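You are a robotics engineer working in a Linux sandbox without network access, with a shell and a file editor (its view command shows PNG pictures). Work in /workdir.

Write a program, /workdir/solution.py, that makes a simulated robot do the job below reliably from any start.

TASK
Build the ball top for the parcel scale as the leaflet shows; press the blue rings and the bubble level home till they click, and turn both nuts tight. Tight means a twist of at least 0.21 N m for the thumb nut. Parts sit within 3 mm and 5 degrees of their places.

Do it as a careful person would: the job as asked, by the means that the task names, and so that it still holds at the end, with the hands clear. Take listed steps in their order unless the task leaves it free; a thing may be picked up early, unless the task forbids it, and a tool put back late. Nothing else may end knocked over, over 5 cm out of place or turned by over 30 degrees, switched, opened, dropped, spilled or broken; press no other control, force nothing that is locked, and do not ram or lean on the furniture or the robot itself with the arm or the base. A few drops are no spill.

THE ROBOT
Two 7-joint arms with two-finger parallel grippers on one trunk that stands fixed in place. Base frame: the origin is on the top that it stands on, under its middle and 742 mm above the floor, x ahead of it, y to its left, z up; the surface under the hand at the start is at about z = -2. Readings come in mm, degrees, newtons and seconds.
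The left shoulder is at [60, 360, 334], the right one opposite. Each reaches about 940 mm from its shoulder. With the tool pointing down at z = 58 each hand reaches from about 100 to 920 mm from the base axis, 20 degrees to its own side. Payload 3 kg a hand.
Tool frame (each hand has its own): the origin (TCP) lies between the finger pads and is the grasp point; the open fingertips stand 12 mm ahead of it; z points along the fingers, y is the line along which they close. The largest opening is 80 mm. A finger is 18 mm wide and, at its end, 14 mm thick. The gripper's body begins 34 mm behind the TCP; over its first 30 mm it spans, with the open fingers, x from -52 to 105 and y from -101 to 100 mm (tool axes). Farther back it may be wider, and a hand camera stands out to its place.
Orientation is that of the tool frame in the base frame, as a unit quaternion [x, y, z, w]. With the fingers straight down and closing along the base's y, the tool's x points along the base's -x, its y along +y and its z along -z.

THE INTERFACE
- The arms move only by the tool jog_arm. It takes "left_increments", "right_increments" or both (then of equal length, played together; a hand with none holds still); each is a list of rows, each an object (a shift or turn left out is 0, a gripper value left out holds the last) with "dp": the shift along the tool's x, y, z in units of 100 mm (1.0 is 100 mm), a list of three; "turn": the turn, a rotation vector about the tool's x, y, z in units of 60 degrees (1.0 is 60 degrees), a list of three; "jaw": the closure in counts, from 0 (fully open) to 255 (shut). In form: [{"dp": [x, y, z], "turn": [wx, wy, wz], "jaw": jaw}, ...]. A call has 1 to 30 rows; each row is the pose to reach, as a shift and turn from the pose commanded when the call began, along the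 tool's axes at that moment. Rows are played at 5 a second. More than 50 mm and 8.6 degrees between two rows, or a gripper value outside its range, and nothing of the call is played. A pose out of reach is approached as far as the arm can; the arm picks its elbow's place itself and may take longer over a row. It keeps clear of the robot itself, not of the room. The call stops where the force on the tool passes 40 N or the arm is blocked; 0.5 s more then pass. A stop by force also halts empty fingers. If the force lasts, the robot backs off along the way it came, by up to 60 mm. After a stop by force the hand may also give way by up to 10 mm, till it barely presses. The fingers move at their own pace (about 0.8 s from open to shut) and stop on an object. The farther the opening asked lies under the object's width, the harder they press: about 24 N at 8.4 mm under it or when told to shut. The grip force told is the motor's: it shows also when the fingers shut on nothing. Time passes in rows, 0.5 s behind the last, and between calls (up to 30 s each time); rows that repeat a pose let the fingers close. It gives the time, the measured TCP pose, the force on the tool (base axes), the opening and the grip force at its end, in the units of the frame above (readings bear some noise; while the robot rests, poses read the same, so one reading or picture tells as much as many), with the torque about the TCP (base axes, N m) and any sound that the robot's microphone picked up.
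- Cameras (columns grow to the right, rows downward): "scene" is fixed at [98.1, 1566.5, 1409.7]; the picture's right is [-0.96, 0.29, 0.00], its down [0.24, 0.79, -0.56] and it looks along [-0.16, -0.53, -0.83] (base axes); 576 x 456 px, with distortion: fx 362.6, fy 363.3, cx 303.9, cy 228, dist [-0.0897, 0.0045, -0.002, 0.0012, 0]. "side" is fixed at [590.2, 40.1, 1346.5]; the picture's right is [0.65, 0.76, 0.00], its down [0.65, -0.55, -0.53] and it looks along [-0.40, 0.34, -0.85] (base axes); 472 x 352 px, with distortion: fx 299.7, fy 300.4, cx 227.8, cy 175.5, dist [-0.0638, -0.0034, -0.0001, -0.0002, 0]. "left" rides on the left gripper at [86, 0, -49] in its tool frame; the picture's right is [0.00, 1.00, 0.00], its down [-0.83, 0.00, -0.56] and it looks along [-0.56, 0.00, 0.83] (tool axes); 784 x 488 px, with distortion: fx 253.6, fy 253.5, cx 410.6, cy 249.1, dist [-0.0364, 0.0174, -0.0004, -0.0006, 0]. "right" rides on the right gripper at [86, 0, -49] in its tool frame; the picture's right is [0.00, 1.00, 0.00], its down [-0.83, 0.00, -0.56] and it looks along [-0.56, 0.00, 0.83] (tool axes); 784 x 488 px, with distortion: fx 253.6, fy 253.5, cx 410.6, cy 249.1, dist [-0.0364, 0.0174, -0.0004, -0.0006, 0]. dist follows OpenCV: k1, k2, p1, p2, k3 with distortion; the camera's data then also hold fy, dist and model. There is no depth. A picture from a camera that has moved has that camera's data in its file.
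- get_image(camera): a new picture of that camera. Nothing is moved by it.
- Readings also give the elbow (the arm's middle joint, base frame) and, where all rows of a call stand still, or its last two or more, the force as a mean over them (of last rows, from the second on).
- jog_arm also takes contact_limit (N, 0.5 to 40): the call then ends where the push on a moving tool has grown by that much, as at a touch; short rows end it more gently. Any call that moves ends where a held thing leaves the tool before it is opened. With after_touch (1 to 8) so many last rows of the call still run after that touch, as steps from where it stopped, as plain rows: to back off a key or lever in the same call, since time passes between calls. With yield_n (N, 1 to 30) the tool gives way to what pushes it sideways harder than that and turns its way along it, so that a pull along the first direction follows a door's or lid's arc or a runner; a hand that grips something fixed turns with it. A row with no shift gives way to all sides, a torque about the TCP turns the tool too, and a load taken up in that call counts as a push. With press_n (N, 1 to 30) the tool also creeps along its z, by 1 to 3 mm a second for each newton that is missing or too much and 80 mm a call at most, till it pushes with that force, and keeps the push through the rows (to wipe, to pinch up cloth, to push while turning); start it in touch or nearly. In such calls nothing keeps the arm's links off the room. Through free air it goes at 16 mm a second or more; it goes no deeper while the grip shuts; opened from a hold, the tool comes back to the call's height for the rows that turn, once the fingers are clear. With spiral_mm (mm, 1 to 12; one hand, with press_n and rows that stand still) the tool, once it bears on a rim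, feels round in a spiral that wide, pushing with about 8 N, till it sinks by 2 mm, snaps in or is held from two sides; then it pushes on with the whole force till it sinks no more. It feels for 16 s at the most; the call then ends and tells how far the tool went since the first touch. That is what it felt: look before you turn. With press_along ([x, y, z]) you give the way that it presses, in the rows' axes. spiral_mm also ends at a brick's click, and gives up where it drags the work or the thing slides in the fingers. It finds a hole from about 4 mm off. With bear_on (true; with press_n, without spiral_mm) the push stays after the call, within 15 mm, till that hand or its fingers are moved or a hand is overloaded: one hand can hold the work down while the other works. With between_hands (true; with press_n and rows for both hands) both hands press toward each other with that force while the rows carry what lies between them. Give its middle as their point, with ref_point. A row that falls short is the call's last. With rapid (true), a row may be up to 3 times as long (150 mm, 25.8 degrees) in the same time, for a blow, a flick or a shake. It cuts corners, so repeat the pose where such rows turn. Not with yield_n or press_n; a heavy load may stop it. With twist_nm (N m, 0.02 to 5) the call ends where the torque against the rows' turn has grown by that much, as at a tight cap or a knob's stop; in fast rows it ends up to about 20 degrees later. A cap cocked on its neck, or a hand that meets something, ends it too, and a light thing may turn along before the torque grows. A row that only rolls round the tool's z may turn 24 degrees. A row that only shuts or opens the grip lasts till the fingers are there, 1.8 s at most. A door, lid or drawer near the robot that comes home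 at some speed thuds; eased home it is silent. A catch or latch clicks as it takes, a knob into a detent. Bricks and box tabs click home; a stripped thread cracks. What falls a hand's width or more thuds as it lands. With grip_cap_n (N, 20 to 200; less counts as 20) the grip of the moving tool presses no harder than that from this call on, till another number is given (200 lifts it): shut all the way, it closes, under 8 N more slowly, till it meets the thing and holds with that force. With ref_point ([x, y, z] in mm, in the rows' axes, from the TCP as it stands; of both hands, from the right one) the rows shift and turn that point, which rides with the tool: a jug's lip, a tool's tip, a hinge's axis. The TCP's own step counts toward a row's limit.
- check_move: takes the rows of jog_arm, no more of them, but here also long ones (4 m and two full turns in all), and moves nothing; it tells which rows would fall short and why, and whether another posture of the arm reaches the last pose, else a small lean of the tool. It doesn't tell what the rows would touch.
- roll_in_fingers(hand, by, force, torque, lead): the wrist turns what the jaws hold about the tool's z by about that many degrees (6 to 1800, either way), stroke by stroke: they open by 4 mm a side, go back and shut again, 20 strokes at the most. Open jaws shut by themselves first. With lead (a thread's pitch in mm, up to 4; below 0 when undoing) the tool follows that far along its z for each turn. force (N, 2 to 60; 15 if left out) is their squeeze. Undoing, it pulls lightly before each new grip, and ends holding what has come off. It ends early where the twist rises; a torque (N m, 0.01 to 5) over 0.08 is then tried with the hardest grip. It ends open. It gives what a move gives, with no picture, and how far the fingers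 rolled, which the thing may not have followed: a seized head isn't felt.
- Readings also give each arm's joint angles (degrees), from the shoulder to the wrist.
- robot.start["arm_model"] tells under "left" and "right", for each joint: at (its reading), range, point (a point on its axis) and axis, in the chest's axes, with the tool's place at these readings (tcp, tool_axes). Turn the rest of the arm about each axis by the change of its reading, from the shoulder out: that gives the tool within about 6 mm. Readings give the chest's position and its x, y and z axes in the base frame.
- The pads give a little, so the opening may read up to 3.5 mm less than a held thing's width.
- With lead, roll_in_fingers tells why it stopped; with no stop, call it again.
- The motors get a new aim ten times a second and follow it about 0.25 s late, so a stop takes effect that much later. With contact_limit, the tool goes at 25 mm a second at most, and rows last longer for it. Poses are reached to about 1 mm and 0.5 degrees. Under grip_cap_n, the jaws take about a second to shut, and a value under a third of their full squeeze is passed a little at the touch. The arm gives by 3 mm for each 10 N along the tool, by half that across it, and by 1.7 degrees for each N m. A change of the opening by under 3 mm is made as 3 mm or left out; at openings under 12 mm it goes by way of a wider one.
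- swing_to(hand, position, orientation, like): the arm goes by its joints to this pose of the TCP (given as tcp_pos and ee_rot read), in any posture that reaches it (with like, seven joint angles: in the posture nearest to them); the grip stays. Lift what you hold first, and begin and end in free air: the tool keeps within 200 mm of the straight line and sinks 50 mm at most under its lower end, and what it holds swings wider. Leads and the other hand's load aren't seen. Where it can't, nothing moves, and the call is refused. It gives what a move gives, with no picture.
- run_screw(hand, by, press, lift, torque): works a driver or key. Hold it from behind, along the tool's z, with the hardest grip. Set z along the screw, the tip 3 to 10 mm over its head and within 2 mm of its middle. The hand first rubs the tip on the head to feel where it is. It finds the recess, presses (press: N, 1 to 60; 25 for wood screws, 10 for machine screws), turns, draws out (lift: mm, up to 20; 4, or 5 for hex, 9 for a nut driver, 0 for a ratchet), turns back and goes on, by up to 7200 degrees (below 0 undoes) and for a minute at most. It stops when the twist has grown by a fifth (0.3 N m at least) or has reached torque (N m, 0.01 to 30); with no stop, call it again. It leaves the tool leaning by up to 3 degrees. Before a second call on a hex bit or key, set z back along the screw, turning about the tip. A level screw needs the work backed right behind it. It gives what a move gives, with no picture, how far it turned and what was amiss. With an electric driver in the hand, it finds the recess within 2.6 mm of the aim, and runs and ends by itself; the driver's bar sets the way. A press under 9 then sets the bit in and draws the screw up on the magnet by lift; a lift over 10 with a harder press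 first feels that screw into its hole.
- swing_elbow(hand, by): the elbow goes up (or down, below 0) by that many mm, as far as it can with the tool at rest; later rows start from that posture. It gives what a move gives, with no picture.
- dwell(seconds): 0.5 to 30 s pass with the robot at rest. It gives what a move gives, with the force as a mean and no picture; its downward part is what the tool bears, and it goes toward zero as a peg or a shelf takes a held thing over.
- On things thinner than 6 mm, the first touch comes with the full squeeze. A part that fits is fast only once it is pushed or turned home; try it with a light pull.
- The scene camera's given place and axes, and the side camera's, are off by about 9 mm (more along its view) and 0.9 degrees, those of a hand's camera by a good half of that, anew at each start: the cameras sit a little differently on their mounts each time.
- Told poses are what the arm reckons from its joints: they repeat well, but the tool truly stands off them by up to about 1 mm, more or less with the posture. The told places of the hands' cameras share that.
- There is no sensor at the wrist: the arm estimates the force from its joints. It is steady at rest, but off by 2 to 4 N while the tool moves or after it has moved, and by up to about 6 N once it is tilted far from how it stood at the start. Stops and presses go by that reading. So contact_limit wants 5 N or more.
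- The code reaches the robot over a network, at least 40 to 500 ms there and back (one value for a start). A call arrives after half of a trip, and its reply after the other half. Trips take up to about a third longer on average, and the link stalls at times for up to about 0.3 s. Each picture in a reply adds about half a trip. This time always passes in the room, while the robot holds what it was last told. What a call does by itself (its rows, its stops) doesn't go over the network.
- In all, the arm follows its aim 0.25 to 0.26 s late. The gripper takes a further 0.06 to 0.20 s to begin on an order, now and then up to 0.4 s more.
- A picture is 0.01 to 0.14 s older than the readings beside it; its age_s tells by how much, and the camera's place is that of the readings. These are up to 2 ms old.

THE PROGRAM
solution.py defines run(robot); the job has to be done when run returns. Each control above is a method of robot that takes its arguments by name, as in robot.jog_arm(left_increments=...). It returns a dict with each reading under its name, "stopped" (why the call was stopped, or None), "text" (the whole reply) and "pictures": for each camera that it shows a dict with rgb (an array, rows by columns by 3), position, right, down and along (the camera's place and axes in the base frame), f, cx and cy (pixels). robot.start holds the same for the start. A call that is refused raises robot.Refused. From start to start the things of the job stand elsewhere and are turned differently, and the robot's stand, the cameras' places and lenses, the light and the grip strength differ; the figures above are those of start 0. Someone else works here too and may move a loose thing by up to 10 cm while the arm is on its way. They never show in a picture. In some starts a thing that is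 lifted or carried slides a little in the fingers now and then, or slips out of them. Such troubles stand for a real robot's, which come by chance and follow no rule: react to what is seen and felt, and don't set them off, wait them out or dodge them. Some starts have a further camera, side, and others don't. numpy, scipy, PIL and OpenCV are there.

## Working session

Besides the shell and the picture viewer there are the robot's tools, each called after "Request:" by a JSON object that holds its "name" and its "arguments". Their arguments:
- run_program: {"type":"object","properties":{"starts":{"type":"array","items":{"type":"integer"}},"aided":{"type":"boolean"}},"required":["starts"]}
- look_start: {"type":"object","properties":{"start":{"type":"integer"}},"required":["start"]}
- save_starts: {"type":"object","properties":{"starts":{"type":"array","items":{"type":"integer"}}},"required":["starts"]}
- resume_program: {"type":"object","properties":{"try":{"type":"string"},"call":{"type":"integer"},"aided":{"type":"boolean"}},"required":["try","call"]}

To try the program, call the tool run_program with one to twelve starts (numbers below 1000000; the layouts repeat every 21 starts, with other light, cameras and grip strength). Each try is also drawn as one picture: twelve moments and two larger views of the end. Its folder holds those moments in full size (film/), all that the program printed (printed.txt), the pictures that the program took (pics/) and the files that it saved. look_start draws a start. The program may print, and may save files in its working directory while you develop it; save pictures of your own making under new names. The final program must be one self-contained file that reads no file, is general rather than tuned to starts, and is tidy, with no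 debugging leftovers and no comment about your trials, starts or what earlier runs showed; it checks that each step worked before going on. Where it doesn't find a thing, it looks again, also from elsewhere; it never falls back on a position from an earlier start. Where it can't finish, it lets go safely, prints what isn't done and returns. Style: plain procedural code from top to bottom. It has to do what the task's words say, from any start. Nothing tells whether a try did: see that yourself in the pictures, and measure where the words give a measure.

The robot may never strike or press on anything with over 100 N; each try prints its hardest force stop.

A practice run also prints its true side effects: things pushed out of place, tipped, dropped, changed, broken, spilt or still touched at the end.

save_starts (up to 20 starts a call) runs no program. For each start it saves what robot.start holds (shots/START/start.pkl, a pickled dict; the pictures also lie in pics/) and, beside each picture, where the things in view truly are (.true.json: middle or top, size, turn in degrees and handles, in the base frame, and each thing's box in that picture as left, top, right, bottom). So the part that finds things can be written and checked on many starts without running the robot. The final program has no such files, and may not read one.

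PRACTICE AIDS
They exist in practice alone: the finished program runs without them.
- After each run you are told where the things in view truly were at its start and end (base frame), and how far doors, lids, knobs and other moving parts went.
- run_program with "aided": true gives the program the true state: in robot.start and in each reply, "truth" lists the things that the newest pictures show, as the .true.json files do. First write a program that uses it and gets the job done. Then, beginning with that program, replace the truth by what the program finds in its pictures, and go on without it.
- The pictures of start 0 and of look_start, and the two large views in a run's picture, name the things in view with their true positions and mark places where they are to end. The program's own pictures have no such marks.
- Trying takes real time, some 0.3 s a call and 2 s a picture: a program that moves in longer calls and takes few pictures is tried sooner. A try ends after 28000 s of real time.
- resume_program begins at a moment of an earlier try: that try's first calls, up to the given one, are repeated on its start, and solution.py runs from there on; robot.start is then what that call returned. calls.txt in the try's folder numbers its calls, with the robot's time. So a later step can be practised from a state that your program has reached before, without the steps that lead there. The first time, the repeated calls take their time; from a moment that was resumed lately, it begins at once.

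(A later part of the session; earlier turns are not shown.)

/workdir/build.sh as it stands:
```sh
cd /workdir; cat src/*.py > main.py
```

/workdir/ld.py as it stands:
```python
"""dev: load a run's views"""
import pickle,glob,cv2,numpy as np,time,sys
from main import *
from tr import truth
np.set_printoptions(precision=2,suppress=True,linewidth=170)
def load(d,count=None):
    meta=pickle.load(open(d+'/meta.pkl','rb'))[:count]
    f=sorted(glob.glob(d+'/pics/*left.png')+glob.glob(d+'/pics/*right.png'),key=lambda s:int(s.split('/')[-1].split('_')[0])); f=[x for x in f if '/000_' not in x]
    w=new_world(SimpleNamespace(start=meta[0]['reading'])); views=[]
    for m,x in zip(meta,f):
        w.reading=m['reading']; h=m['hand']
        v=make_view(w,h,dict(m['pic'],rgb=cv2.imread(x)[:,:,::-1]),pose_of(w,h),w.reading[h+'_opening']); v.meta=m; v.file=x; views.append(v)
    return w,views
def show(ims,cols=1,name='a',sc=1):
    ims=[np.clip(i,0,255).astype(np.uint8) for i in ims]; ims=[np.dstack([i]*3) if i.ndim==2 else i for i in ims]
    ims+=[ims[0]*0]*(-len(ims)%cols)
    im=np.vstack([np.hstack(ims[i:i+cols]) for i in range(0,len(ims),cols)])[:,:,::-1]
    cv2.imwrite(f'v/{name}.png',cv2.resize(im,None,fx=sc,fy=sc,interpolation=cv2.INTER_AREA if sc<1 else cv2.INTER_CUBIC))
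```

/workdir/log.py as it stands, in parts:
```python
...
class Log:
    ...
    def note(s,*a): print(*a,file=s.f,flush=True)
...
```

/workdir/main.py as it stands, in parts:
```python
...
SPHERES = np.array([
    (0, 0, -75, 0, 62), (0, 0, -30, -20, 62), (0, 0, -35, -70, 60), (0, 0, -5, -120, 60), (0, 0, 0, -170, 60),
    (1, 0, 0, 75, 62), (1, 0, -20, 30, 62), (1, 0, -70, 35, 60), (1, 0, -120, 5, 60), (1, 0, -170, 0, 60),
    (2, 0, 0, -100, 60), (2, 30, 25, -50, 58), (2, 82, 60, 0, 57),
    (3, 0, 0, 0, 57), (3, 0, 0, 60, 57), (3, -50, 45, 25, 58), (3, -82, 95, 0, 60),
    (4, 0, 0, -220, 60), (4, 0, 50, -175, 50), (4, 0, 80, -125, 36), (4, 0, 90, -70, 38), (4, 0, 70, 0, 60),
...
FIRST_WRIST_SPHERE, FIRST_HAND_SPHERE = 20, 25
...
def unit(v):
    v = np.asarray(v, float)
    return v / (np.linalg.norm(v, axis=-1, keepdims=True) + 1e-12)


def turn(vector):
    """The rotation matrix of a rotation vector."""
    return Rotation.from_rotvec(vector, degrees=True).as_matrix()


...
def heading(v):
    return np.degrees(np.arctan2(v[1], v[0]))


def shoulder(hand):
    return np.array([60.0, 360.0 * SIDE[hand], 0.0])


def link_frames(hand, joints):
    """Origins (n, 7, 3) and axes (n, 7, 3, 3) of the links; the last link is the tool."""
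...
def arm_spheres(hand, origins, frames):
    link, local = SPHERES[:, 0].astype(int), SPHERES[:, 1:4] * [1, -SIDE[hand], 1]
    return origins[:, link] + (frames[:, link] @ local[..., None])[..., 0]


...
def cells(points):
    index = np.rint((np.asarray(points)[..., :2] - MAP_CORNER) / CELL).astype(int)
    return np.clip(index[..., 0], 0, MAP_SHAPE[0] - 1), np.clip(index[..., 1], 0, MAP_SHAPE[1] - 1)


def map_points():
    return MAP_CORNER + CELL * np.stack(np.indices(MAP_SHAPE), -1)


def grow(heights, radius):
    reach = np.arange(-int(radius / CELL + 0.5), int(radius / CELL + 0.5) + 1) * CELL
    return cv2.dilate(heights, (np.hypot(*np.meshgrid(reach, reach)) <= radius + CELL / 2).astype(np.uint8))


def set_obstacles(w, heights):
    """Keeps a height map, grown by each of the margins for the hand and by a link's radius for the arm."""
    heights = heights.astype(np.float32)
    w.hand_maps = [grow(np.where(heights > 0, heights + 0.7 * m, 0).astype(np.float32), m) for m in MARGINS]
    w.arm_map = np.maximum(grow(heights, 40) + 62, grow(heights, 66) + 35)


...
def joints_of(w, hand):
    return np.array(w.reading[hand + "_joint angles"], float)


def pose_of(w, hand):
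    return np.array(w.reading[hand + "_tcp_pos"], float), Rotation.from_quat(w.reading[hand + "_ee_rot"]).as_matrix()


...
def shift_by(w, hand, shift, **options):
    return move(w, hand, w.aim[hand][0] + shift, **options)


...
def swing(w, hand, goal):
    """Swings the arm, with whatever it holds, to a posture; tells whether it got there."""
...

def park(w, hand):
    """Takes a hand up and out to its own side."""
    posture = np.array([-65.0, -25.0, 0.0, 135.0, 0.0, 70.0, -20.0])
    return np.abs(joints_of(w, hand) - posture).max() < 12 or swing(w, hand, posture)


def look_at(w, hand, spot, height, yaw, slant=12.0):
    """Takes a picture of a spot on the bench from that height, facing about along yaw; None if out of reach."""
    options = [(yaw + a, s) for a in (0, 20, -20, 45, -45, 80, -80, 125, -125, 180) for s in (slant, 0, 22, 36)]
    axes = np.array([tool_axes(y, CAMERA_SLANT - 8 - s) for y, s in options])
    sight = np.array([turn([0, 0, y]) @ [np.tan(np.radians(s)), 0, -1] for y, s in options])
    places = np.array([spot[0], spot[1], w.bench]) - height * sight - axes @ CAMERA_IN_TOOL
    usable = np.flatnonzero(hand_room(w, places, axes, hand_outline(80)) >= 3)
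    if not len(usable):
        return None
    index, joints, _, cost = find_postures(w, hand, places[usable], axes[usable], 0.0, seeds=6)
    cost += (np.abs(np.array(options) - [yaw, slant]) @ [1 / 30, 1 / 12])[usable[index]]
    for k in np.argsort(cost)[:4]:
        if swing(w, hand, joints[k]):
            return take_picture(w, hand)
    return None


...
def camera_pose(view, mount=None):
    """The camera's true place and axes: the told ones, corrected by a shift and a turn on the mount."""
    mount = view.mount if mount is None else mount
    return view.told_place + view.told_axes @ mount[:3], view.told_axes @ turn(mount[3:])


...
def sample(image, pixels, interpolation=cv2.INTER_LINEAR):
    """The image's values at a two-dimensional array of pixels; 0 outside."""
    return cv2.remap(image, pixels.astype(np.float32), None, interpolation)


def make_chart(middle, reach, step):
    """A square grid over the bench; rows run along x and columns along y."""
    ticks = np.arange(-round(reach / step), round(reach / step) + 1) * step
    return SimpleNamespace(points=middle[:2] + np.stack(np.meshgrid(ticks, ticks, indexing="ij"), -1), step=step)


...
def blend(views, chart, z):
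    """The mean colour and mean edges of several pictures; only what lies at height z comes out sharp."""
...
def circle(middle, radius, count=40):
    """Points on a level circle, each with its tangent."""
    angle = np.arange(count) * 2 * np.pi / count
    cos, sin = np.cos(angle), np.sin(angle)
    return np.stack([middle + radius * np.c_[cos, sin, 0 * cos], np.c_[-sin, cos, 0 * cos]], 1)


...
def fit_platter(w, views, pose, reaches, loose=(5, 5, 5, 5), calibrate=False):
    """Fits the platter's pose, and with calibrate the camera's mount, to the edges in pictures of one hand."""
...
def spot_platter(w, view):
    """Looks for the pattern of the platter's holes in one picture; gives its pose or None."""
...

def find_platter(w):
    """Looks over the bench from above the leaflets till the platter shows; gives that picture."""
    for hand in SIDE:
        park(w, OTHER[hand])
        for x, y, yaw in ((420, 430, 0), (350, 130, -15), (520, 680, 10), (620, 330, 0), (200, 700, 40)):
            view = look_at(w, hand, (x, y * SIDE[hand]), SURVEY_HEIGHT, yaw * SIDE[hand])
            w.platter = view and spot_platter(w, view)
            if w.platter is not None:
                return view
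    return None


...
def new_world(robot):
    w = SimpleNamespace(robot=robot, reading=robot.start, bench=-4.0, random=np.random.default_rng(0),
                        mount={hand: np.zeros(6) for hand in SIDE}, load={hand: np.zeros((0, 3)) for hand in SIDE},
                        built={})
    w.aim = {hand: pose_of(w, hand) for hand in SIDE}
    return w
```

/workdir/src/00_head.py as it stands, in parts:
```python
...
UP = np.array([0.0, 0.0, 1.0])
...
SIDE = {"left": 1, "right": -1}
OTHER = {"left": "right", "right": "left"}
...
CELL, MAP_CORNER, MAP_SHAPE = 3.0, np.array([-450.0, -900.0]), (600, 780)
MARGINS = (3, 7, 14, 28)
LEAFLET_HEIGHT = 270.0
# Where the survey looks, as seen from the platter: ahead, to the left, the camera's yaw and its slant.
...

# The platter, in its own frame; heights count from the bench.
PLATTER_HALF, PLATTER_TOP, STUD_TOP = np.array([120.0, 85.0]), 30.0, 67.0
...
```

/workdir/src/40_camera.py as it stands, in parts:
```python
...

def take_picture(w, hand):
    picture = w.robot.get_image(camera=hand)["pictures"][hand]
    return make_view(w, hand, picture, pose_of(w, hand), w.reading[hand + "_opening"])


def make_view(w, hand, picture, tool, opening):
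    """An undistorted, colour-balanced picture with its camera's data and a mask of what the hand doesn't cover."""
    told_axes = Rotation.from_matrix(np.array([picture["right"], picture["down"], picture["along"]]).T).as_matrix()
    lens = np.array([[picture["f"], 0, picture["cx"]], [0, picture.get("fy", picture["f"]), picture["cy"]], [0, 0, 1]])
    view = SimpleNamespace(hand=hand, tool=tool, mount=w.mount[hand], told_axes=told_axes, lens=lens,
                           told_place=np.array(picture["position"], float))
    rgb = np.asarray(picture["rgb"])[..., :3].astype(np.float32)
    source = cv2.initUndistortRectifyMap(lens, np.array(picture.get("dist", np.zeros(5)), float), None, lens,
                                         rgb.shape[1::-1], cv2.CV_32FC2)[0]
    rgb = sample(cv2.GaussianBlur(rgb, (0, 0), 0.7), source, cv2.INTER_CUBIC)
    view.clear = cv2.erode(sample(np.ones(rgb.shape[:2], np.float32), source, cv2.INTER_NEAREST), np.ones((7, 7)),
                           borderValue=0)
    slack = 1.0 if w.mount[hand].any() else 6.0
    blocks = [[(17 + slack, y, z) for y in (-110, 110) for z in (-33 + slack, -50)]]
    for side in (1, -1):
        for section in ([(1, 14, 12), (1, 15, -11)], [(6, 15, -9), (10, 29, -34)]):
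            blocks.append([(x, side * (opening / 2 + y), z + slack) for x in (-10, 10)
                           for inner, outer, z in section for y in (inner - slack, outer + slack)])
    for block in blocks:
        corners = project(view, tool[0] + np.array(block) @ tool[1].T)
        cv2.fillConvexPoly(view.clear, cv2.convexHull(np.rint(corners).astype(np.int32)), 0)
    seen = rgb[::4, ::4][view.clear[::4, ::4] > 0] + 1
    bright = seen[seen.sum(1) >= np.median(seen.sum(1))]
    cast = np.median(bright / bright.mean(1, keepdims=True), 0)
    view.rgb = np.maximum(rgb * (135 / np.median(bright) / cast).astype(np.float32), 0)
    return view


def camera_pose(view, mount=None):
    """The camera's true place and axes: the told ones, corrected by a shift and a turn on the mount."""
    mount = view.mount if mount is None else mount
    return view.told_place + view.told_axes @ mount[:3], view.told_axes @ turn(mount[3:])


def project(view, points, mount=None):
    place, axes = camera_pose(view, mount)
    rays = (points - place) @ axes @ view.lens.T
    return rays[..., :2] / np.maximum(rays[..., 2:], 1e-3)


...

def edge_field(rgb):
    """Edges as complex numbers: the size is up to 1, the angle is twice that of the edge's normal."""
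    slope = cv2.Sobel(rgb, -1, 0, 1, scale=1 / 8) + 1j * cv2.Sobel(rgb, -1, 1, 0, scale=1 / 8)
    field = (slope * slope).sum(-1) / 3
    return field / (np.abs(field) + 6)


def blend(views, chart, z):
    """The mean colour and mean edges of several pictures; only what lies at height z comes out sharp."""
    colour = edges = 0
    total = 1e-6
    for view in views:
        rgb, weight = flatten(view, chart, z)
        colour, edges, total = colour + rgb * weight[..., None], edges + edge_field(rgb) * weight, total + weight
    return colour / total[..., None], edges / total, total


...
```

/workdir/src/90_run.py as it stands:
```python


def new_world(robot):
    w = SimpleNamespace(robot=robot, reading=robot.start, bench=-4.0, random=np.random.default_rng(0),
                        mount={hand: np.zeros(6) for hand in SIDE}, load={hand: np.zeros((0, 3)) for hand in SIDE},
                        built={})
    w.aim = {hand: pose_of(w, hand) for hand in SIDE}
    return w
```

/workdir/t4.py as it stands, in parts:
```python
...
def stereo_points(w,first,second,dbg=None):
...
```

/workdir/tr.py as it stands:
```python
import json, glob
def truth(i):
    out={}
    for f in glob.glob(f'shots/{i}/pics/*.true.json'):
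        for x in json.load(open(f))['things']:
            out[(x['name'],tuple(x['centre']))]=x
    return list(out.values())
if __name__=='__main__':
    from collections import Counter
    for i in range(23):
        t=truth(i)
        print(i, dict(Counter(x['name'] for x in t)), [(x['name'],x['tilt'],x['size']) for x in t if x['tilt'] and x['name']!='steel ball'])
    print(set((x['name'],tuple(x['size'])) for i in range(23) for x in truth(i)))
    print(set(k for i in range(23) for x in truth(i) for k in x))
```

View /workdir/v/a.png

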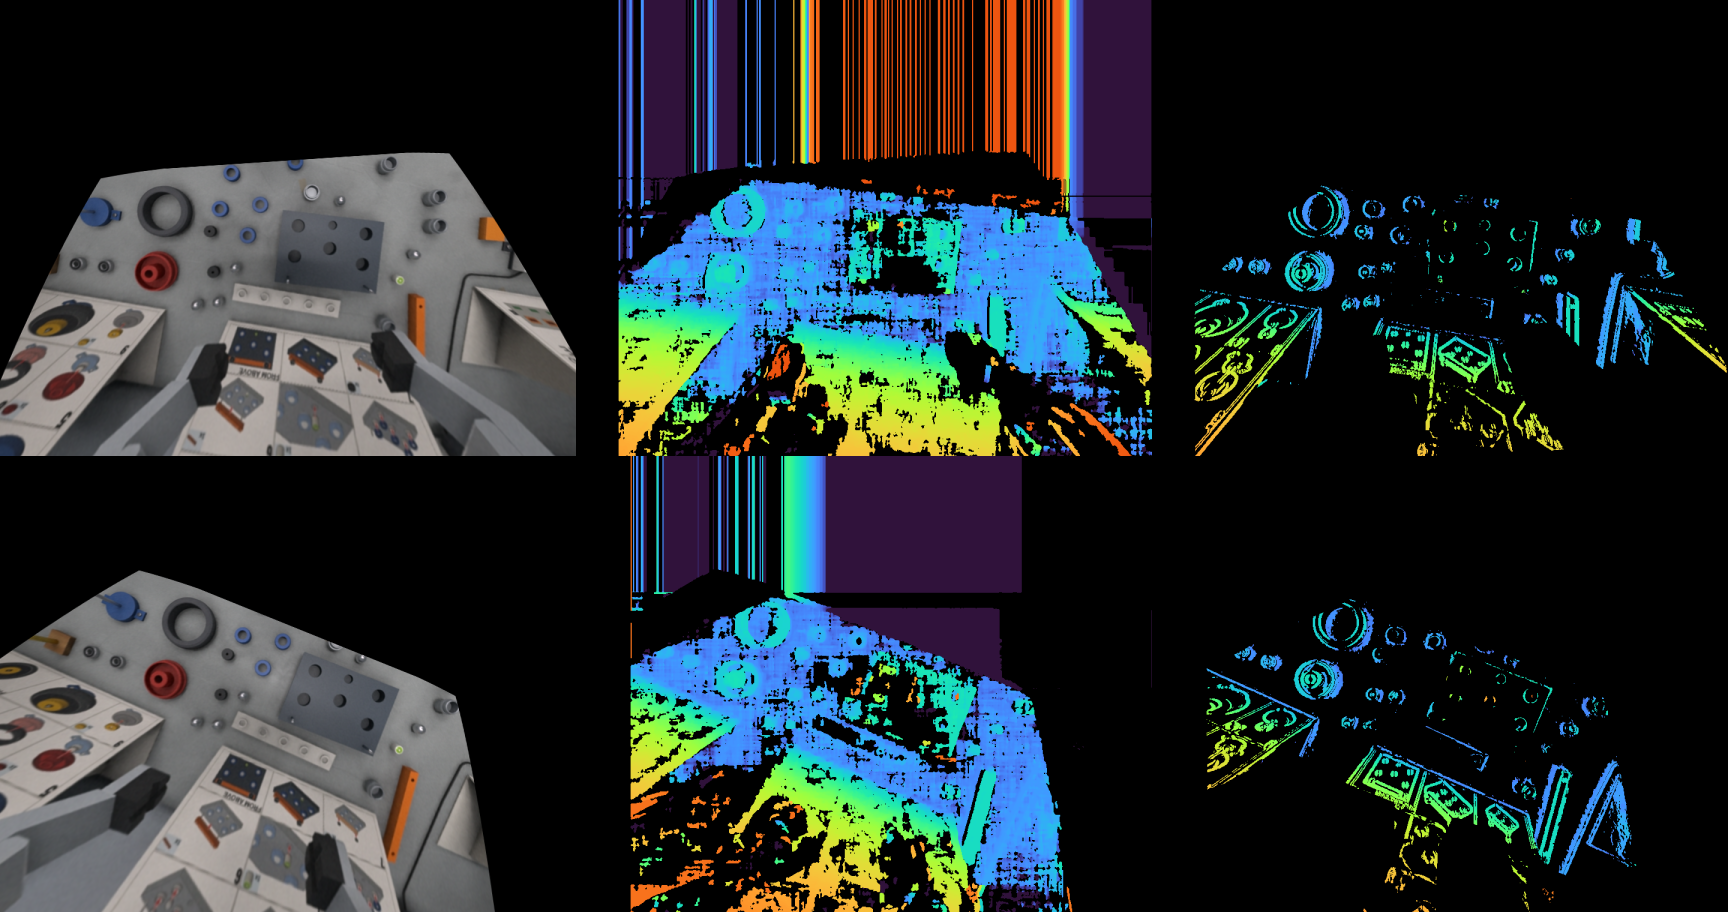

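```bash
cd /workdir && cat > t5.py <<'EOF'
from t4 import *
ims=[]
for s in sys.argv[1:]:
    w,V=load('runs/013_start'+s); w.platter=spot_platter(w,V[0]); w.platter=fit_platter(w,V,w.platter,(10,6,4,2,2),calibrate=True)[0]; w.bench=w.platter[2]-30
    E=[camera_pose(v)[0] for v in V]; C=[]
    for i in range(len(V)):
        for j in range(i):
            if 40<np.linalg.norm(E[i]-E[j])<260: C.append(stereo_points(w,V[i],V[j]))
    ahead=(w.platter[3]+60)%90-60; R=turn([0,0,ahead])
    C=[(c-w.platter[:3]+[0,0,30])@R for c in C]; C=[c[(abs(c[:,:2])<[600,900]).all(1)&(c[:,2]>-15)] for c in C]
    key=[np.floor(c/6+200).astype(int)@[1,400,160000] for c in C]; u,n=np.unique(np.concatenate([np.unique(k) for k in key]),return_counts=True)
    P=np.vstack(C)[np.isin(np.concatenate(key),u[n>=2])]; P=P[np.argsort(P[:,2])]
    H=np.full((600,900),-20.); H[(300-P[:,0]/2).astype(int),(450-P[:,1]/2).astype(int)]=P[:,2]
    im=cv2.applyColorMap(np.clip(np.sqrt(np.maximum(H+10,0))*13,0,255).astype(np.uint8),cv2.COLORMAP_TURBO)[...,::-1]*(H>-20)[...,None]
    im=np.ascontiguousarray(im)
    for h in SIDE: q=(shoulder(h)-w.platter[:3])@R; cv2.circle(im,(int(450-q[1]/2),int(300-q[0]/2)),35,(255,255,255))
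    im[::50,::3]=90; im[::3,::50]=90
    sv=np.zeros((200,900,3)); sv[(190-P[:,2]/2).astype(int),(450-P[:,1]/2).astype(int)]=255; sv[190::-50,::3]=(255,0,0)
    sw=np.zeros((200,900,3)); sw[(190-P[:,2]/2).astype(int),(450+P[:,0]/2).astype(int)]=np.where(P[:,1:2]>250,[255,0,0],np.where(P[:,1:2]<-300,[0,255,0],255)); sw[190::-50,::3]=(255,0,0); sw[::3,::50]=90
    ims.append(np.vstack([im,sv,sw])); print(len(C))
show(ims,2)
EOF
python3 t5.py 1 7
```

```text
16
13
```

View /workdir/v/a.png

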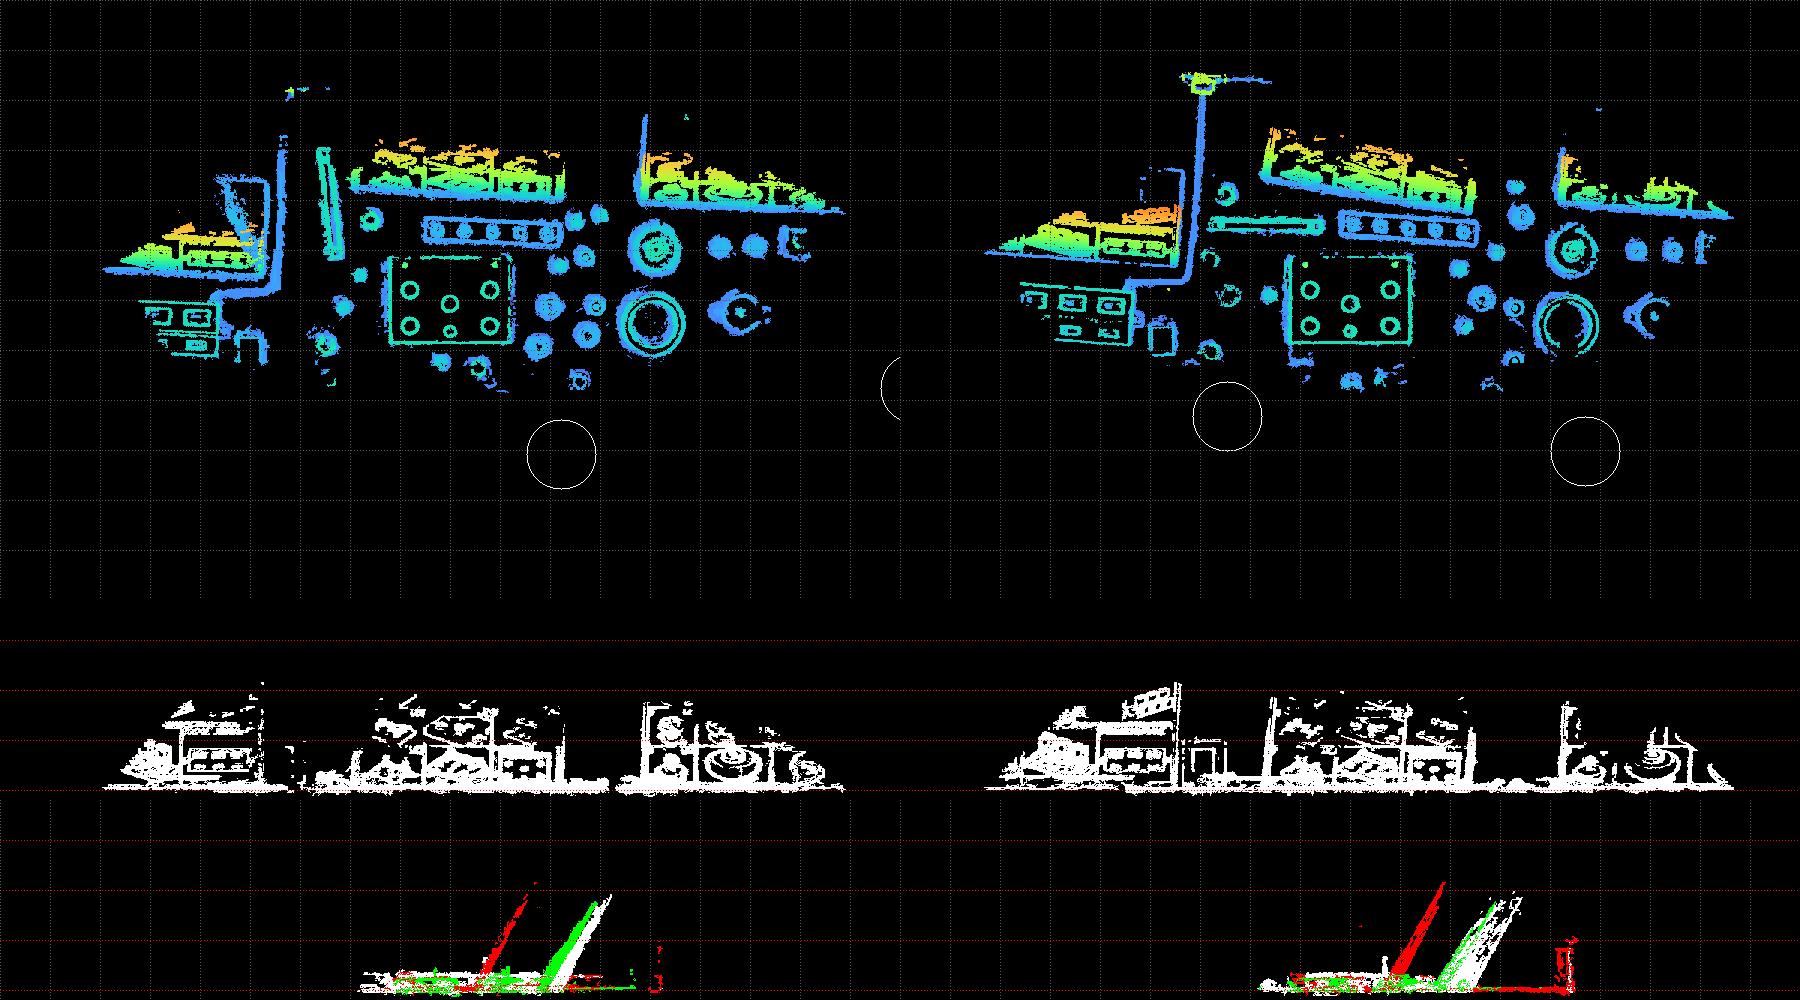

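```bash
cd /workdir && cat >> ld.py <<'EOF'
def ready(d):
    w,V=load(d)
    for v in V:
        w.platter=spot_platter(w,v)
        if w.platter is not None: break
    w.platter=fit_platter(w,V,w.platter,(10,6,4,2,2),calibrate=True)[0]; w.bench=w.platter[2]-30
    return w,V
EOF
cat > t6.py <<'EOF'
from ld import *
ims=[]
for s in sys.argv[1:]:
    w,V=ready('runs/013_start'+s)
    ch=make_chart(w.platter,520,1.2); c,e,t=blend(V,ch,w.bench+2); ims.append(c[::-1,::-1][:680]*1.3)
show(ims,2)
EOF
python3 t6.py 26 29
```

```text
(no output)
```

View /workdir/v/a.png

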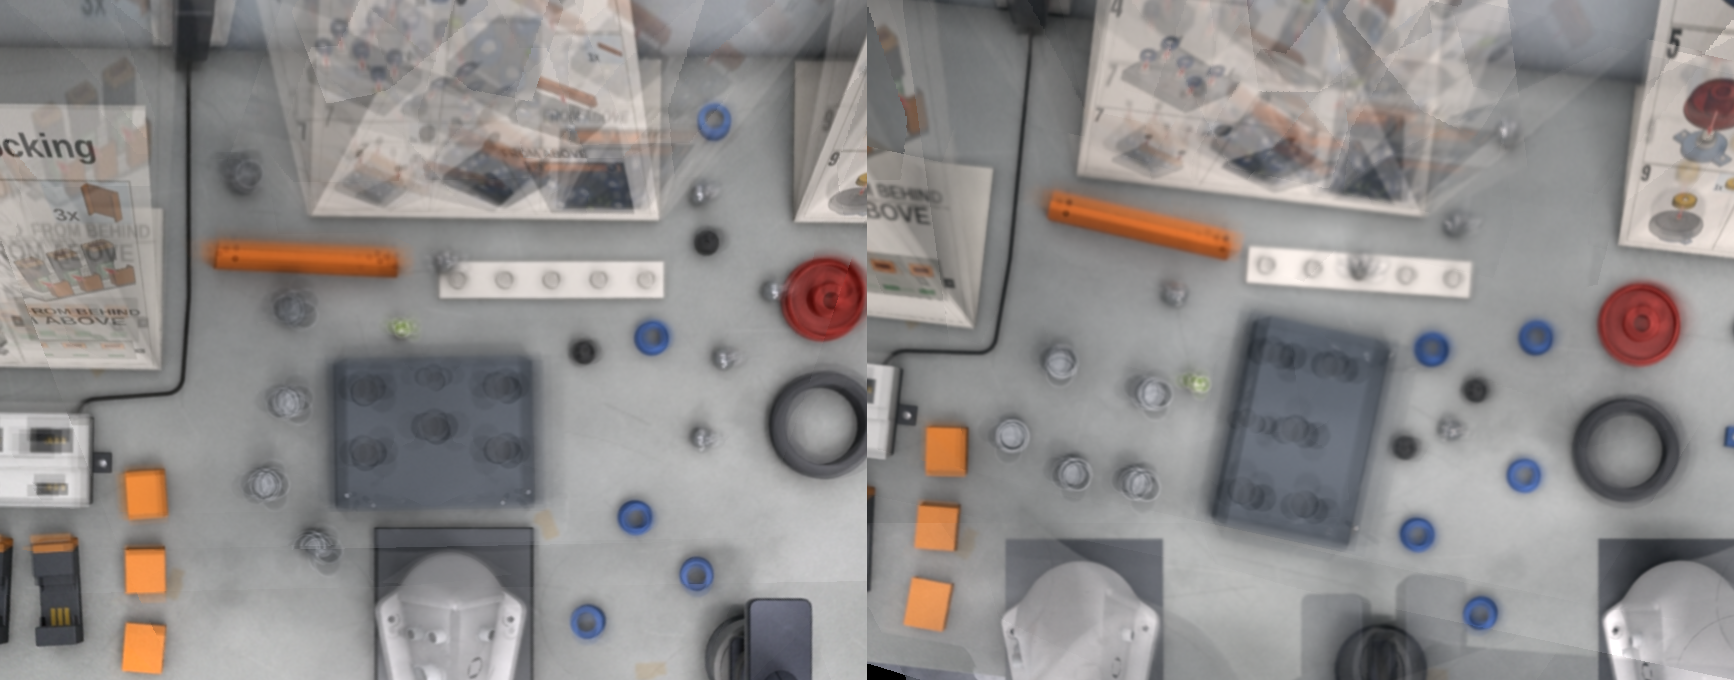

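```bash
cd /workdir && python3 - <<'EOF'
s=open('src/50_platter.py').read()
s=s[:s.index("\n\ndef find_platter")]
open('src/50_platter.py','w').write(s)
s=open('src/30_motion.py').read()
a=s.index("def park("); b=s.index("def look_at")
s=s[:a]+'''def park(w, hand):
    """Draws a hand in, high over its own shoulder, without swinging it round."""
    joints = joints_of(w, hand)
    bearing = np.clip(-SIDE[hand] * heading(pose_of(w, hand)[0] - shoulder(hand)), -90, 60)
    posture = np.array([bearing, -45.0, 0.0, 105.0, 0.0, 120.0, 0.0])
    return np.abs(joints - posture).max() < 12 or swing(w, hand, posture)


'''+s[b:]
open('src/30_motion.py','w').write(s)
s=open('src/00_head.py').read()
a=s.index("LEAFLET_HEIGHT"); b=s.index("# The platter, in its own")
s=s[:a]+'''TALLEST_THING, WALL_HEIGHT = 360.0, 3000.0
# Where the survey looks, as seen from the platter: ahead, to the left, and the camera's yaw and slant.
HIGH_SPOTS = [(240 + 45 * (-1) ** k, 480 - 120 * k, 0, 26) for k in range(9)]
LOW_SPOTS = ([(-130 - 45 * (-1) ** k, 105 * k - 315, 36 - 12 * k, 4) for k in range(7)] + [(-40, 370, -20, 12)]
             + [(120 - 45 * (-1) ** k, 360 - 103 * k, 0, 16) for k in range(8)])
GAP_SPOTS = [(190, 330, -50, 12), (270, 270, -75, 12)]
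HIGH_SURVEY, LOW_SURVEY = 560.0, 330.0

'''+s[b:]
open('src/00_head.py','w').write(s)
EOF
cat > src/55_room.py <<'EOF'


# ---------------------------------------------------------------- the room

def stereo_points(w, first, second):
    """Points in the room that two pictures agree on, each with the contrast that it was matched by."""
    eye, other_eye = camera_pose(first)[0], camera_pose(second)[0]
    base, right, span = np.linalg.norm(other_eye - eye), unit(other_eye - eye), 160
    down = unit(np.cross(right, UP))
    lens = np.array([[250, 0, 500 + span], [0, 250, 500], [0, 0, 1]])
    to_rays = np.array([right, down, np.cross(right, down)]).T @ np.linalg.inv(lens)
    least = 250 * base / (eye[2] - w.bench + 40)
    pair = []
    for view, slide in ((first, 0), (second, least)):
        matrix = view.lens @ camera_pose(view)[1].T @ to_rays @ [[1, 0, -slide], [0, 1, 0], [0, 0, 1]]
        pair.append(cv2.warpPerspective(np.dstack([view.rgb, cv2.erode(view.clear, np.ones((5, 5)))]), matrix,
                                        (1000 + span, 1000), flags=cv2.WARP_INVERSE_MAP | 1))
    left, top, width, height = cv2.boundingRect(np.uint8(pair[0][:, span:, 3] > 0.99))
    one, two = (image[top:top + height, left:left + span + width] for image in pair)
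    matcher = cv2.StereoSGBM_create(0, span, 3, P1=216, P2=1300, disp12MaxDiff=1, preFilterCap=63, uniquenessRatio=12,
                                    speckleWindowSize=40, speckleRange=1, mode=cv2.STEREO_SGBM_MODE_HH4)
    slides = matcher.compute(*(np.uint8(np.minimum(image[..., :3], 255)) for image in (one, two))) / 16
    rows, columns = np.indices(slides.shape)
    two = sample(two, np.stack([columns - slides, rows], -1))
    good = (slides > 0) & (one[..., 3] * two[..., 3] > 0.99) & (cv2.blur(np.abs(one - two).sum(2), (3, 3)) < 30)
    rays = np.c_[columns[good] + left, rows[good] + top, np.ones(good.sum())] @ to_rays.T
    contrast = np.abs(cv2.Sobel(one, -1, 1, 0, scale=1 / 8)[good]).max(1)
    return np.c_[eye + rays * (250 * base / (least + slides[good]))[:, None], contrast]


def agreed_points(clouds, size, votes):
    """The points in voxels of that size which so many of the clouds reach."""
    keys = [np.floor(cloud[:, :3] / size + 1000).astype(np.int64) @ [1, 2000, 4000000] for cloud in clouds]
    voxels, counts = np.unique(np.concatenate([np.unique(key) for key in keys]), return_counts=True)
    return np.vstack(clouds)[np.isin(np.concatenate(keys), voxels[counts >= votes]), :3]


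def find_wall(w, points):
    """The nearest line behind the platter that has all the points before it, as its normal and its distance."""
    taken = np.zeros(MAP_SHAPE, np.float32)
    taken[cells(points)] = 1
    spots = map_points()[(taken > 0) & (cv2.blur(taken, (5, 5)) > 0.2)] - w.platter[:2]
    angles = np.radians(w.ahead + np.arange(-15, 15.1, 0.25))
    normals = np.c_[np.cos(angles), np.sin(angles)]
    depths = np.partition(spots[spots @ normals.mean(0) > 0] @ normals.T, -8, axis=0)[-8]
    normal = normals[depths.argmin()]
    return normal, depths.min() + normal @ w.platter[:2]


def map_room(w, views):
    """Makes a height map of all that stands on the bench, and of the wall behind it."""
    eyes = [camera_pose(view)[0] for view in views]
    clouds = [stereo_points(w, views[i], views[j]) for i in range(len(views)) for j in range(i)
              if 50 < np.linalg.norm(eyes[i] - eyes[j]) < 130 + 0.22 * eyes[i][2] and abs(eyes[i][2] - eyes[j][2]) < 80]
    clouds = [c[(c[:, 2] > w.bench - 8) & (np.linalg.norm(c[:, :2] - w.platter[:2], axis=1) < 900)] for c in clouds]
    points = agreed_points([cloud[cloud[:, 3] > 3] for cloud in clouds], 6, 2)
    level = agreed_points([cloud[cloud[:, 2] < w.bench + 8] * [1, 1, 0, 0] for cloud in clouds], CELL, 2)
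    for hand in SIDE:
        points = points[np.linalg.norm((points - shoulder(hand))[:, :2], axis=1) > 75 + 0.4 * points[:, 2]]
    w.room = np.zeros(MAP_SHAPE, np.float32)
    np.maximum.at(w.room, cells(points), points[:, 2] - w.bench)
    w.room = np.maximum(w.room, -grow(-grow(w.room * (w.room > 50), 30), 30))
    w.wall = find_wall(w, np.vstack([points, level]))
    w.room[map_points() @ w.wall[0] > w.wall[1]] = WALL_HEIGHT
    w.dbg = points, level, len(clouds)


def find_platter(w):
    """Looks over the bench from close to each shoulder till the platter shows; gives that picture."""
    for hand in SIDE:
        park(w, OTHER[hand])
        for height, distance, slant in ((HIGH_SURVEY, 400, 12), (470, 520, 22), (470, 300, 0)):
            for bearing in np.array([0, -40, 40]) * SIDE[hand]:
                spot = shoulder(hand) + turn([0, 0, bearing]) @ [distance, 0, 0]
                view = look_at(w, hand, spot, height, bearing, slant)
                w.platter = view and spot_platter(w, view)
                if w.platter is not None:
                    return view
    return None


def look_round(w, hand, spots, height):
    views = []
    for x, y, yaw, slant in spots:
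        spot = w.platter[:3] + turn([0, 0, w.ahead]) @ [x, y, 0]
        if np.linalg.norm(spot - shoulder(hand)) > 130:
            views.append(look_at(w, hand, spot, height, w.ahead + yaw, slant))
    return [view for view in views if view]


def measure_room(w, views):
    w.platter = fit_platter(w, views, w.platter, (10, 6, 4, 2, 2), calibrate=True)[0]
    w.bench = w.platter[2] - PLATTER_TOP
    map_room(w, views)


def survey(w):
    """Finds the platter, the bench's height, the camera's mount and what is in the way; gives the closer pictures."""
    set_obstacles(w, np.full(MAP_SHAPE, TALLEST_THING))
    for hand in SIDE:
        shift_by(w, hand, max(TALLEST_THING + 50 - w.aim[hand][0][2], 0) * UP)
        park(w, hand)
    first = find_platter(w)
    if not first:
        raise Unfinished("the platter wasn't found")
    w.main, askew = first.hand, 45 + 15 * SIDE[first.hand]
    w.ahead = (w.platter[3] + askew) % 90 - askew
    behind = (map_points() - w.platter[:2]) @ turn([0, 0, w.ahead])[:2, 0] > 270
    set_obstacles(w, np.where(behind, WALL_HEIGHT, TALLEST_THING))
    high = [first] + look_round(w, w.main, HIGH_SPOTS, HIGH_SURVEY)
    measure_room(w, high)
    set_obstacles(w, np.maximum(grow(w.room, 15) + 15, 120))
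    low = look_round(w, w.main, LOW_SPOTS, LOW_SURVEY)
    for side in (-1, 1):
        low += look_round(w, w.main, np.array(GAP_SPOTS) * [1, side, side, 1], LOW_SURVEY + 70)
    measure_room(w, high + low)
    return low
EOF
cat >> src/00_head.py <<'EOF'


class Unfinished(Exception):
    """A step can't be done; the text says which."""
EOF
sh build.sh; cat > solution.py <<'EOF'
import sys; sys.path.insert(0,'/workdir')
from main import *
from log import Log
def run(robot):
    robot=Log(robot); w=new_world(robot)
    views=survey(w)
    robot.note('RESULT',len(views),w.platter,w.mount['left'],w.wall)
EOF
cat >> ld.py <<'EOF'
def hcol(H): return cv2.applyColorMap(np.clip(np.sqrt(np.maximum(H,0))*13,0,255).astype(np.uint8),cv2.COLORMAP_TURBO)[...,::-1]*(H>0)[...,None]
def roomim(w,H=None,step=2,u=(-300,520),v=750):
    H=w.room if H is None else H
    U,Vv=np.meshgrid(np.arange(u[1],u[0],-step),np.arange(v,-v,-step),indexing='ij')
    P=w.platter[:2]+np.stack([U,Vv],-1)@turn([0,0,w.ahead])[:2,:2].T
    im=hcol(H)
    if hasattr(w,'dbg'):
        L=np.zeros(MAP_SHAPE,bool); L[cells(w.dbg[1])]=1; im[L&(H<=0)]=70
    return np.ascontiguousarray(im[cells(P)])
EOF
cat > t5.py <<'EOF'
from ld import *
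ims=[]
for s in sys.argv[2:]:
    w,V=ready(f'runs/{sys.argv[1]}_start'+s); w.ahead=(w.platter[3]+60)%90-60
    t=time.time(); map_room(w,V); print(s,len(V),w.dbg[2],round(time.time()-t),heading(w.wall[0])-w.ahead,w.wall[1]-w.wall[0]@w.platter[:2],w.platter)
    ims.append(roomim(w))
show(ims,2)
EOF
python3 t5.py 013 26 29
```

```text
26 10 11 4 -3.25 488.3092676307446 [271.98 379.55  21.66  91.02]
29 11 10 3 5.25 490.2790091849774 [284.97  96.27  31.08 167.83]
```

View /workdir/v/a.png

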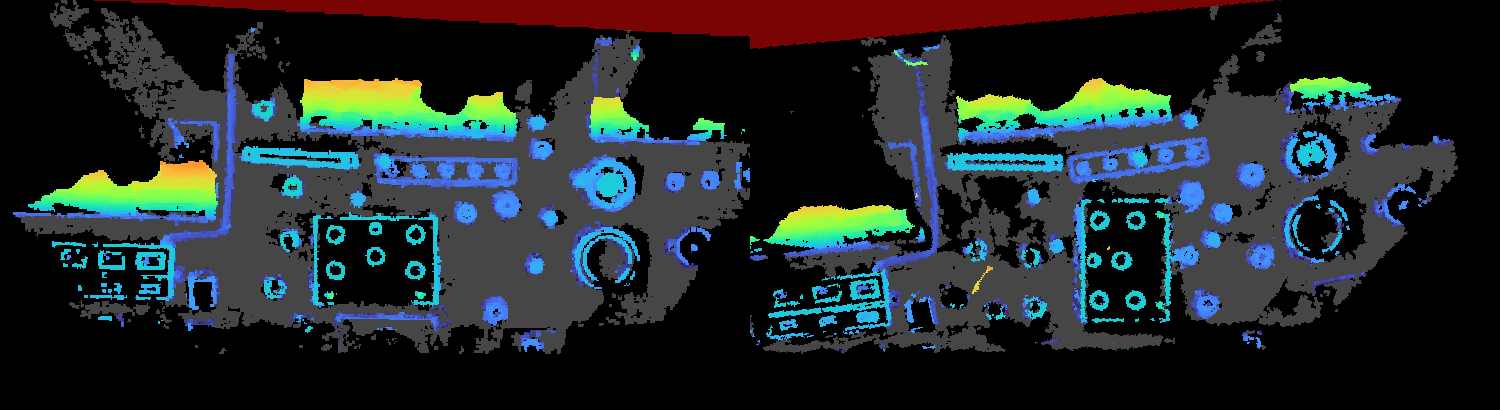

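```bash
cd /workdir && python3 - <<'EOF'
s=open('src/40_camera.py').read()
a=s.index("def take_picture"); b=s.index("def camera_pose")
s=s[:a]+'''def take_picture(w, hand):
    return make_view(w, hand, w.robot.get_image(camera=hand)["pictures"][hand])


def make_view(w, hand, picture):
    """An undistorted, colour-balanced picture with its camera's data."""
    told_axes = Rotation.from_matrix(np.array([picture["right"], picture["down"], picture["along"]]).T).as_matrix()
    lens = np.array([[picture["f"], 0, picture["cx"]], [0, picture.get("fy", picture["f"]), picture["cy"]], [0, 0, 1]])
    view = SimpleNamespace(hand=hand, tool=pose_of(w, hand), mount=w.mount[hand], told_axes=told_axes, lens=lens,
                           told_place=np.array(picture["position"], float))
    rgb = np.asarray(picture["rgb"])[..., :3].astype(np.float32)
    source = cv2.initUndistortRectifyMap(lens, np.array(picture.get("dist", np.zeros(5)), float), None, lens,
                                         rgb.shape[1::-1], cv2.CV_32FC2)[0]
    rgb = sample(cv2.GaussianBlur(rgb, (0, 0), 0.7), source, cv2.INTER_CUBIC)
    inside = sample(np.ones(rgb.shape[:2], np.float32), source, cv2.INTER_NEAREST)
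    view.uncovered = cv2.erode(inside, np.ones((7, 7)), borderValue=0)
    mask_robot(w, view)
    mask_tall_things(w, view)
    seen = rgb[::4, ::4][view.clear[::4, ::4] >= min(view.clear.mean() > 0.05, 1)] + 1
    bright = seen[seen.sum(1) >= np.median(seen.sum(1))]
    cast = np.median(bright / bright.mean(1, keepdims=True), 0)
    view.rgb = np.maximum(rgb * (135 / np.median(bright) / cast).astype(np.float32), 0)
    return view


def coarse_rays(view):
    """The directions in which every fourth pixel looks."""
    rows, columns = np.indices(view.uncovered.shape)[:, 2::4, 2::4]
    return unit(np.stack([columns, rows, 0 * rows + 1], -1) @ (camera_pose(view)[1] @ np.linalg.inv(view.lens)).T)


def without(mask, hidden):
    return mask * (cv2.resize(hidden.astype(np.float32), mask.shape[::-1]) == 0)


def mask_robot(w, view):
    """Marks the pixels that the fingers, the palm and the arm cover."""
    slack, opening = 1.0 if view.mount.any() else 6.0, w.reading[view.hand + "_opening"]
    blocks = [[(17 + slack, y, z) for y in (-110, 110) for z in (-33 + slack, -50)]]
    for side in (1, -1):
        for section in ([(1, 14, 12), (1, 15, -11)], [(6, 15, -9), (10, 29, -34)]):
            blocks.append([(x, side * (opening / 2 + y), z + slack) for x in (-10, 10)
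                           for inner, outer, z in section for y in (inner - slack, outer + slack)])
    for block in blocks:
        corners = project(view, view.tool[0] + np.array(block) @ view.tool[1].T)
        cv2.fillConvexPoly(view.uncovered, cv2.convexHull(np.rint(corners).astype(np.int32)), 0)
    spheres = arm_spheres(view.hand, *link_frames(view.hand, joints_of(w, view.hand)))[0] - camera_pose(view)[0]
    grazing = np.sqrt(np.maximum((spheres ** 2).sum(1) - (SPHERES[:, 4] + 8) ** 2, 0))
    view.uncovered = without(view.uncovered, (coarse_rays(view) @ spheres.T > grazing)[..., :FIRST_WRIST_SPHERE].any(2))


def mask_tall_things(w, view):
    """Marks the pixels that have a clear sight of the bench."""
    eye, rays = camera_pose(view)[0], coarse_rays(view)
    run, hidden = rays[..., :2] / np.maximum(-rays[..., 2:], 0.05), rays[..., 2] > -0.1
    for height in np.arange(50, min(eye[2] - w.bench, w.tall.max()), 10):
        hidden |= w.tall[cells(eye[:2] + run * (eye[2] - w.bench - height))] > height
    view.clear = without(view.uncovered, hidden)


'''+s[b:]
s=s.replace('''def edge_field(rgb):''','''def edge_field(rgb, faintest):''').replace("(np.abs(field) + 6)","(np.abs(field) + faintest ** 2)").replace("def blend(views, chart, z):","def blend(views, chart, z, faintest=2.5):").replace("""        colour, edges, total = colour + rgb * weight[..., None], edges + edge_field(rgb) * weight, total + weight
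""","""        colour, total = colour + rgb * weight[..., None], total + weight
        edges = edges + edge_field(rgb, faintest) * weight
""")
open('src/40_camera.py','w').write(s)
s=open('src/55_room.py').read()
s=s.replace("cv2.erode(view.clear, np.ones((5, 5)))","cv2.erode(view.uncovered, np.ones((5, 5)))")
a=s.index("def find_wall"); b=s.index("def map_room")
s=s[:a]+'''def find_wall(w, views, points):
    """The wall's normal and distance: the edge where it meets the bench, or else the line behind all points."""
    chart = make_chart(w.platter, 750, CELL)
    edges = blend(views, chart, w.bench, faintest=2.0)[1]
    taken = np.zeros(MAP_SHAPE, np.float32)
    taken[cells(points)] = 1
    things = map_points()[(taken > 0) & (cv2.blur(taken, (5, 5)) > 0.2)] - w.platter[:2]
    lines = []
    for angle in np.radians(w.ahead + np.arange(-15, 15.1, 0.25)):
        normal = np.array([np.cos(angle), np.sin(angle)])
        hindmost = np.sort(things @ normal)[-15:][0]
        band = np.rint(((chart.points - w.platter[:2]) @ normal - hindmost) / CELL).astype(int) + 4
        near = (band >= 0) & (band < 45)
        length = np.bincount(band[near], np.maximum((edges[near] * np.exp(-2j * angle)).real - 0.2, 0), 45) * CELL
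        if length.max() > 60:
            lines.append((length.max(), hindmost + (length.argmax() - 4) * CELL, normal))
        else:
            lines.append((-hindmost, hindmost, normal))
    w.dbg, depth, normal = max(lines, key=lambda found: found[0])
    return normal, depth + normal @ w.platter[:2]


'''+s[b:]
s=s.replace("""    level = agreed_points([cloud[cloud[:, 2] < w.bench + 8] * [1, 1, 0, 0] for cloud in clouds], CELL, 2)
""","").replace("""    w.wall = find_wall(w, np.vstack([points, level]))
""","""    w.tall = grow(grow(-grow(-w.room * (w.room > 40), 6), 6), 3)
    for view in views:
        mask_tall_things(w, view)
    w.wall = find_wall(w, views, points)
""").replace("    w.dbg = points, level, len(clouds)\n","")
s=s.replace("agreed_points([cloud[cloud[:, 3] > 3] for cloud in clouds], 6, 2)","agreed_points(clouds, 6, 2)")
s=s.replace("""    rays = np.c_[columns[good]""","""    good &= np.abs(cv2.Sobel(one, -1, 1, 0, scale=1 / 8)).max(2) > 3
    rays = np.c_[columns[good]""").replace("""    contrast = np.abs(cv2.Sobel(one, -1, 1, 0, scale=1 / 8)[good]).max(1)
    return np.c_[eye + rays * (250 * base / (least + slides[good]))[:, None], contrast]""","""    return eye + rays * (250 * base / (least + slides[good]))[:, None]""").replace("Points in the room that two pictures agree on, each with the contrast that it was matched by.","Points on the edges in the room that two pictures agree on.")
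s=s.replace("cloud[:, :3] / size","cloud / size").replace(">= votes]), :3]",">= votes])]")
open('src/55_room.py','w').write(s)
s=open('src/90_run.py').read().replace("built={})","built={}, tall=np.zeros(MAP_SHAPE, np.float32))"); open('src/90_run.py','w').write(s)
s=open('ld.py').read().replace(",pose_of(w,h),w.reading[h+'_opening'])",")").replace("if hasattr(w,'dbg'):","if 0:"); open('ld.py','w').write(s)
EOF
sed -i 's/w.dbg\[2\]/round(w.dbg)/' t5.py; sh build.sh; python3 t5.py 013 26 29 11 48 0 9; cat > t7.py <<'EOF'
from ld import *
import os
for i in sorted(int(s) for s in os.listdir('shots')):
    s=pickle.load(open(f'shots/{i}/start.pkl','rb')); w=new_world(SimpleNamespace(start=s))
    print(i,*[(np.round([np.linalg.norm((w.aim[h][0]-shoulder(h))[:2]),heading(w.aim[h][0]-shoulder(h)),w.aim[h][0][2]]).astype(int)) for h in SIDE],end=' | ')
EOF
python3 t7.py
```

```text
26 10 359 4 -2.0 467.67926750753185 [271.98 379.55  21.66  91.02]
29 11 293 4 4.499999999999999 467.146784185289 [284.97  96.27  31.07 167.83]
11 11 393 5 -2.0 412.82342236220353 [488.78 489.4   25.19 240.9 ]
48 11 412 5 7.7500000000000036 428.89119168160465 [461.35 489.18  21.82  53.26]
0 11 379 5 -0.2500000000000018 432.085517735977 [450.38 678.62  26.96 256.73]
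9 11 278 4 5.0 420.79169339733687 [511.23 484.62  24.98 231.12]
0 [420  89 353] [657  42 269] | 1 [314  21 303] [643  39 340] | 2 [352  33 283] [689  38 244] | 3 [423  -9 303] [528  16 250] | 4 [406  19 320] [616  48 251] | 5 [380  29 247] [655  43 345] | 6 [420  72 353] [600  46 262] | 7 [435 -11 272] [545  13 301] | 8 [612 -19 290] [420   9 325] | 9 [398  24 341] [582  43 260] | 10 [394  27 280] [679  44 316] | 11 [382  29 296] [641  45 269] | 12 [420  89 274] [670  43 321] | 13 [521 -20 260] [442   8 264] | 14 [462  -9 307] [594  26 307] | 15 [380  29 260] [562  41 338] | 16 [354  13 255] [683  40 296] | 17 [532  -1 252] [587  18 254] | 18 [364   0 350] [571  28 301] | 19 [525 -17 340] [473  15 284] | 20 [420  18 314] [711  31 265] | 21 [415  20 319] [577  43 264] | 22 [380  33 331] [677  33 344] | 23 [354  19 300] [642  37 244] | 24 [449   0 266] [572  18 271] | 25 [305  23 308] [696  32 244] | 26 [420  18 329] [671  42 322] | 27 [420  72 317] [587  44 302] | 28 [541  -6 282] [531  21 317] | 29 [534  -6 258] [445  14 354] | 30 [426  17 323] [513   0 241] | 33 [419  89 336] [666  42 300] | 41 [394  20 294] [603  41 351] | 42 [420  89 317] [646  40 276] | 47 [331  19 294] [657  41 333] | 48 [302  23 311] [667  41 239] | 51 [397  21 346] [563  41 330] | 63 [420  89 272] [601  40 283] | 68 [310  26 259] [694  35 301] | 69 [332  15 301] [602  46 271] | 90 [420  89 290] [612  40 274] | 111 [420  89 336] [682  41 348] | 132 [393  25 256] [703  39 314] | 
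```

```bash
cd /workdir && sh build.sh && cat solution.py && python3 -c "import main" && ls runs | tail -3
```

```text
import sys; sys.path.insert(0,'/workdir')
from main import *
from log import Log
def run(robot):
    robot=Log(robot); w=new_world(robot)
    views=survey(w)
    robot.note('RESULT',len(views),w.platter,w.mount['left'],w.wall)
013_start48
013_start7
013_start9
```

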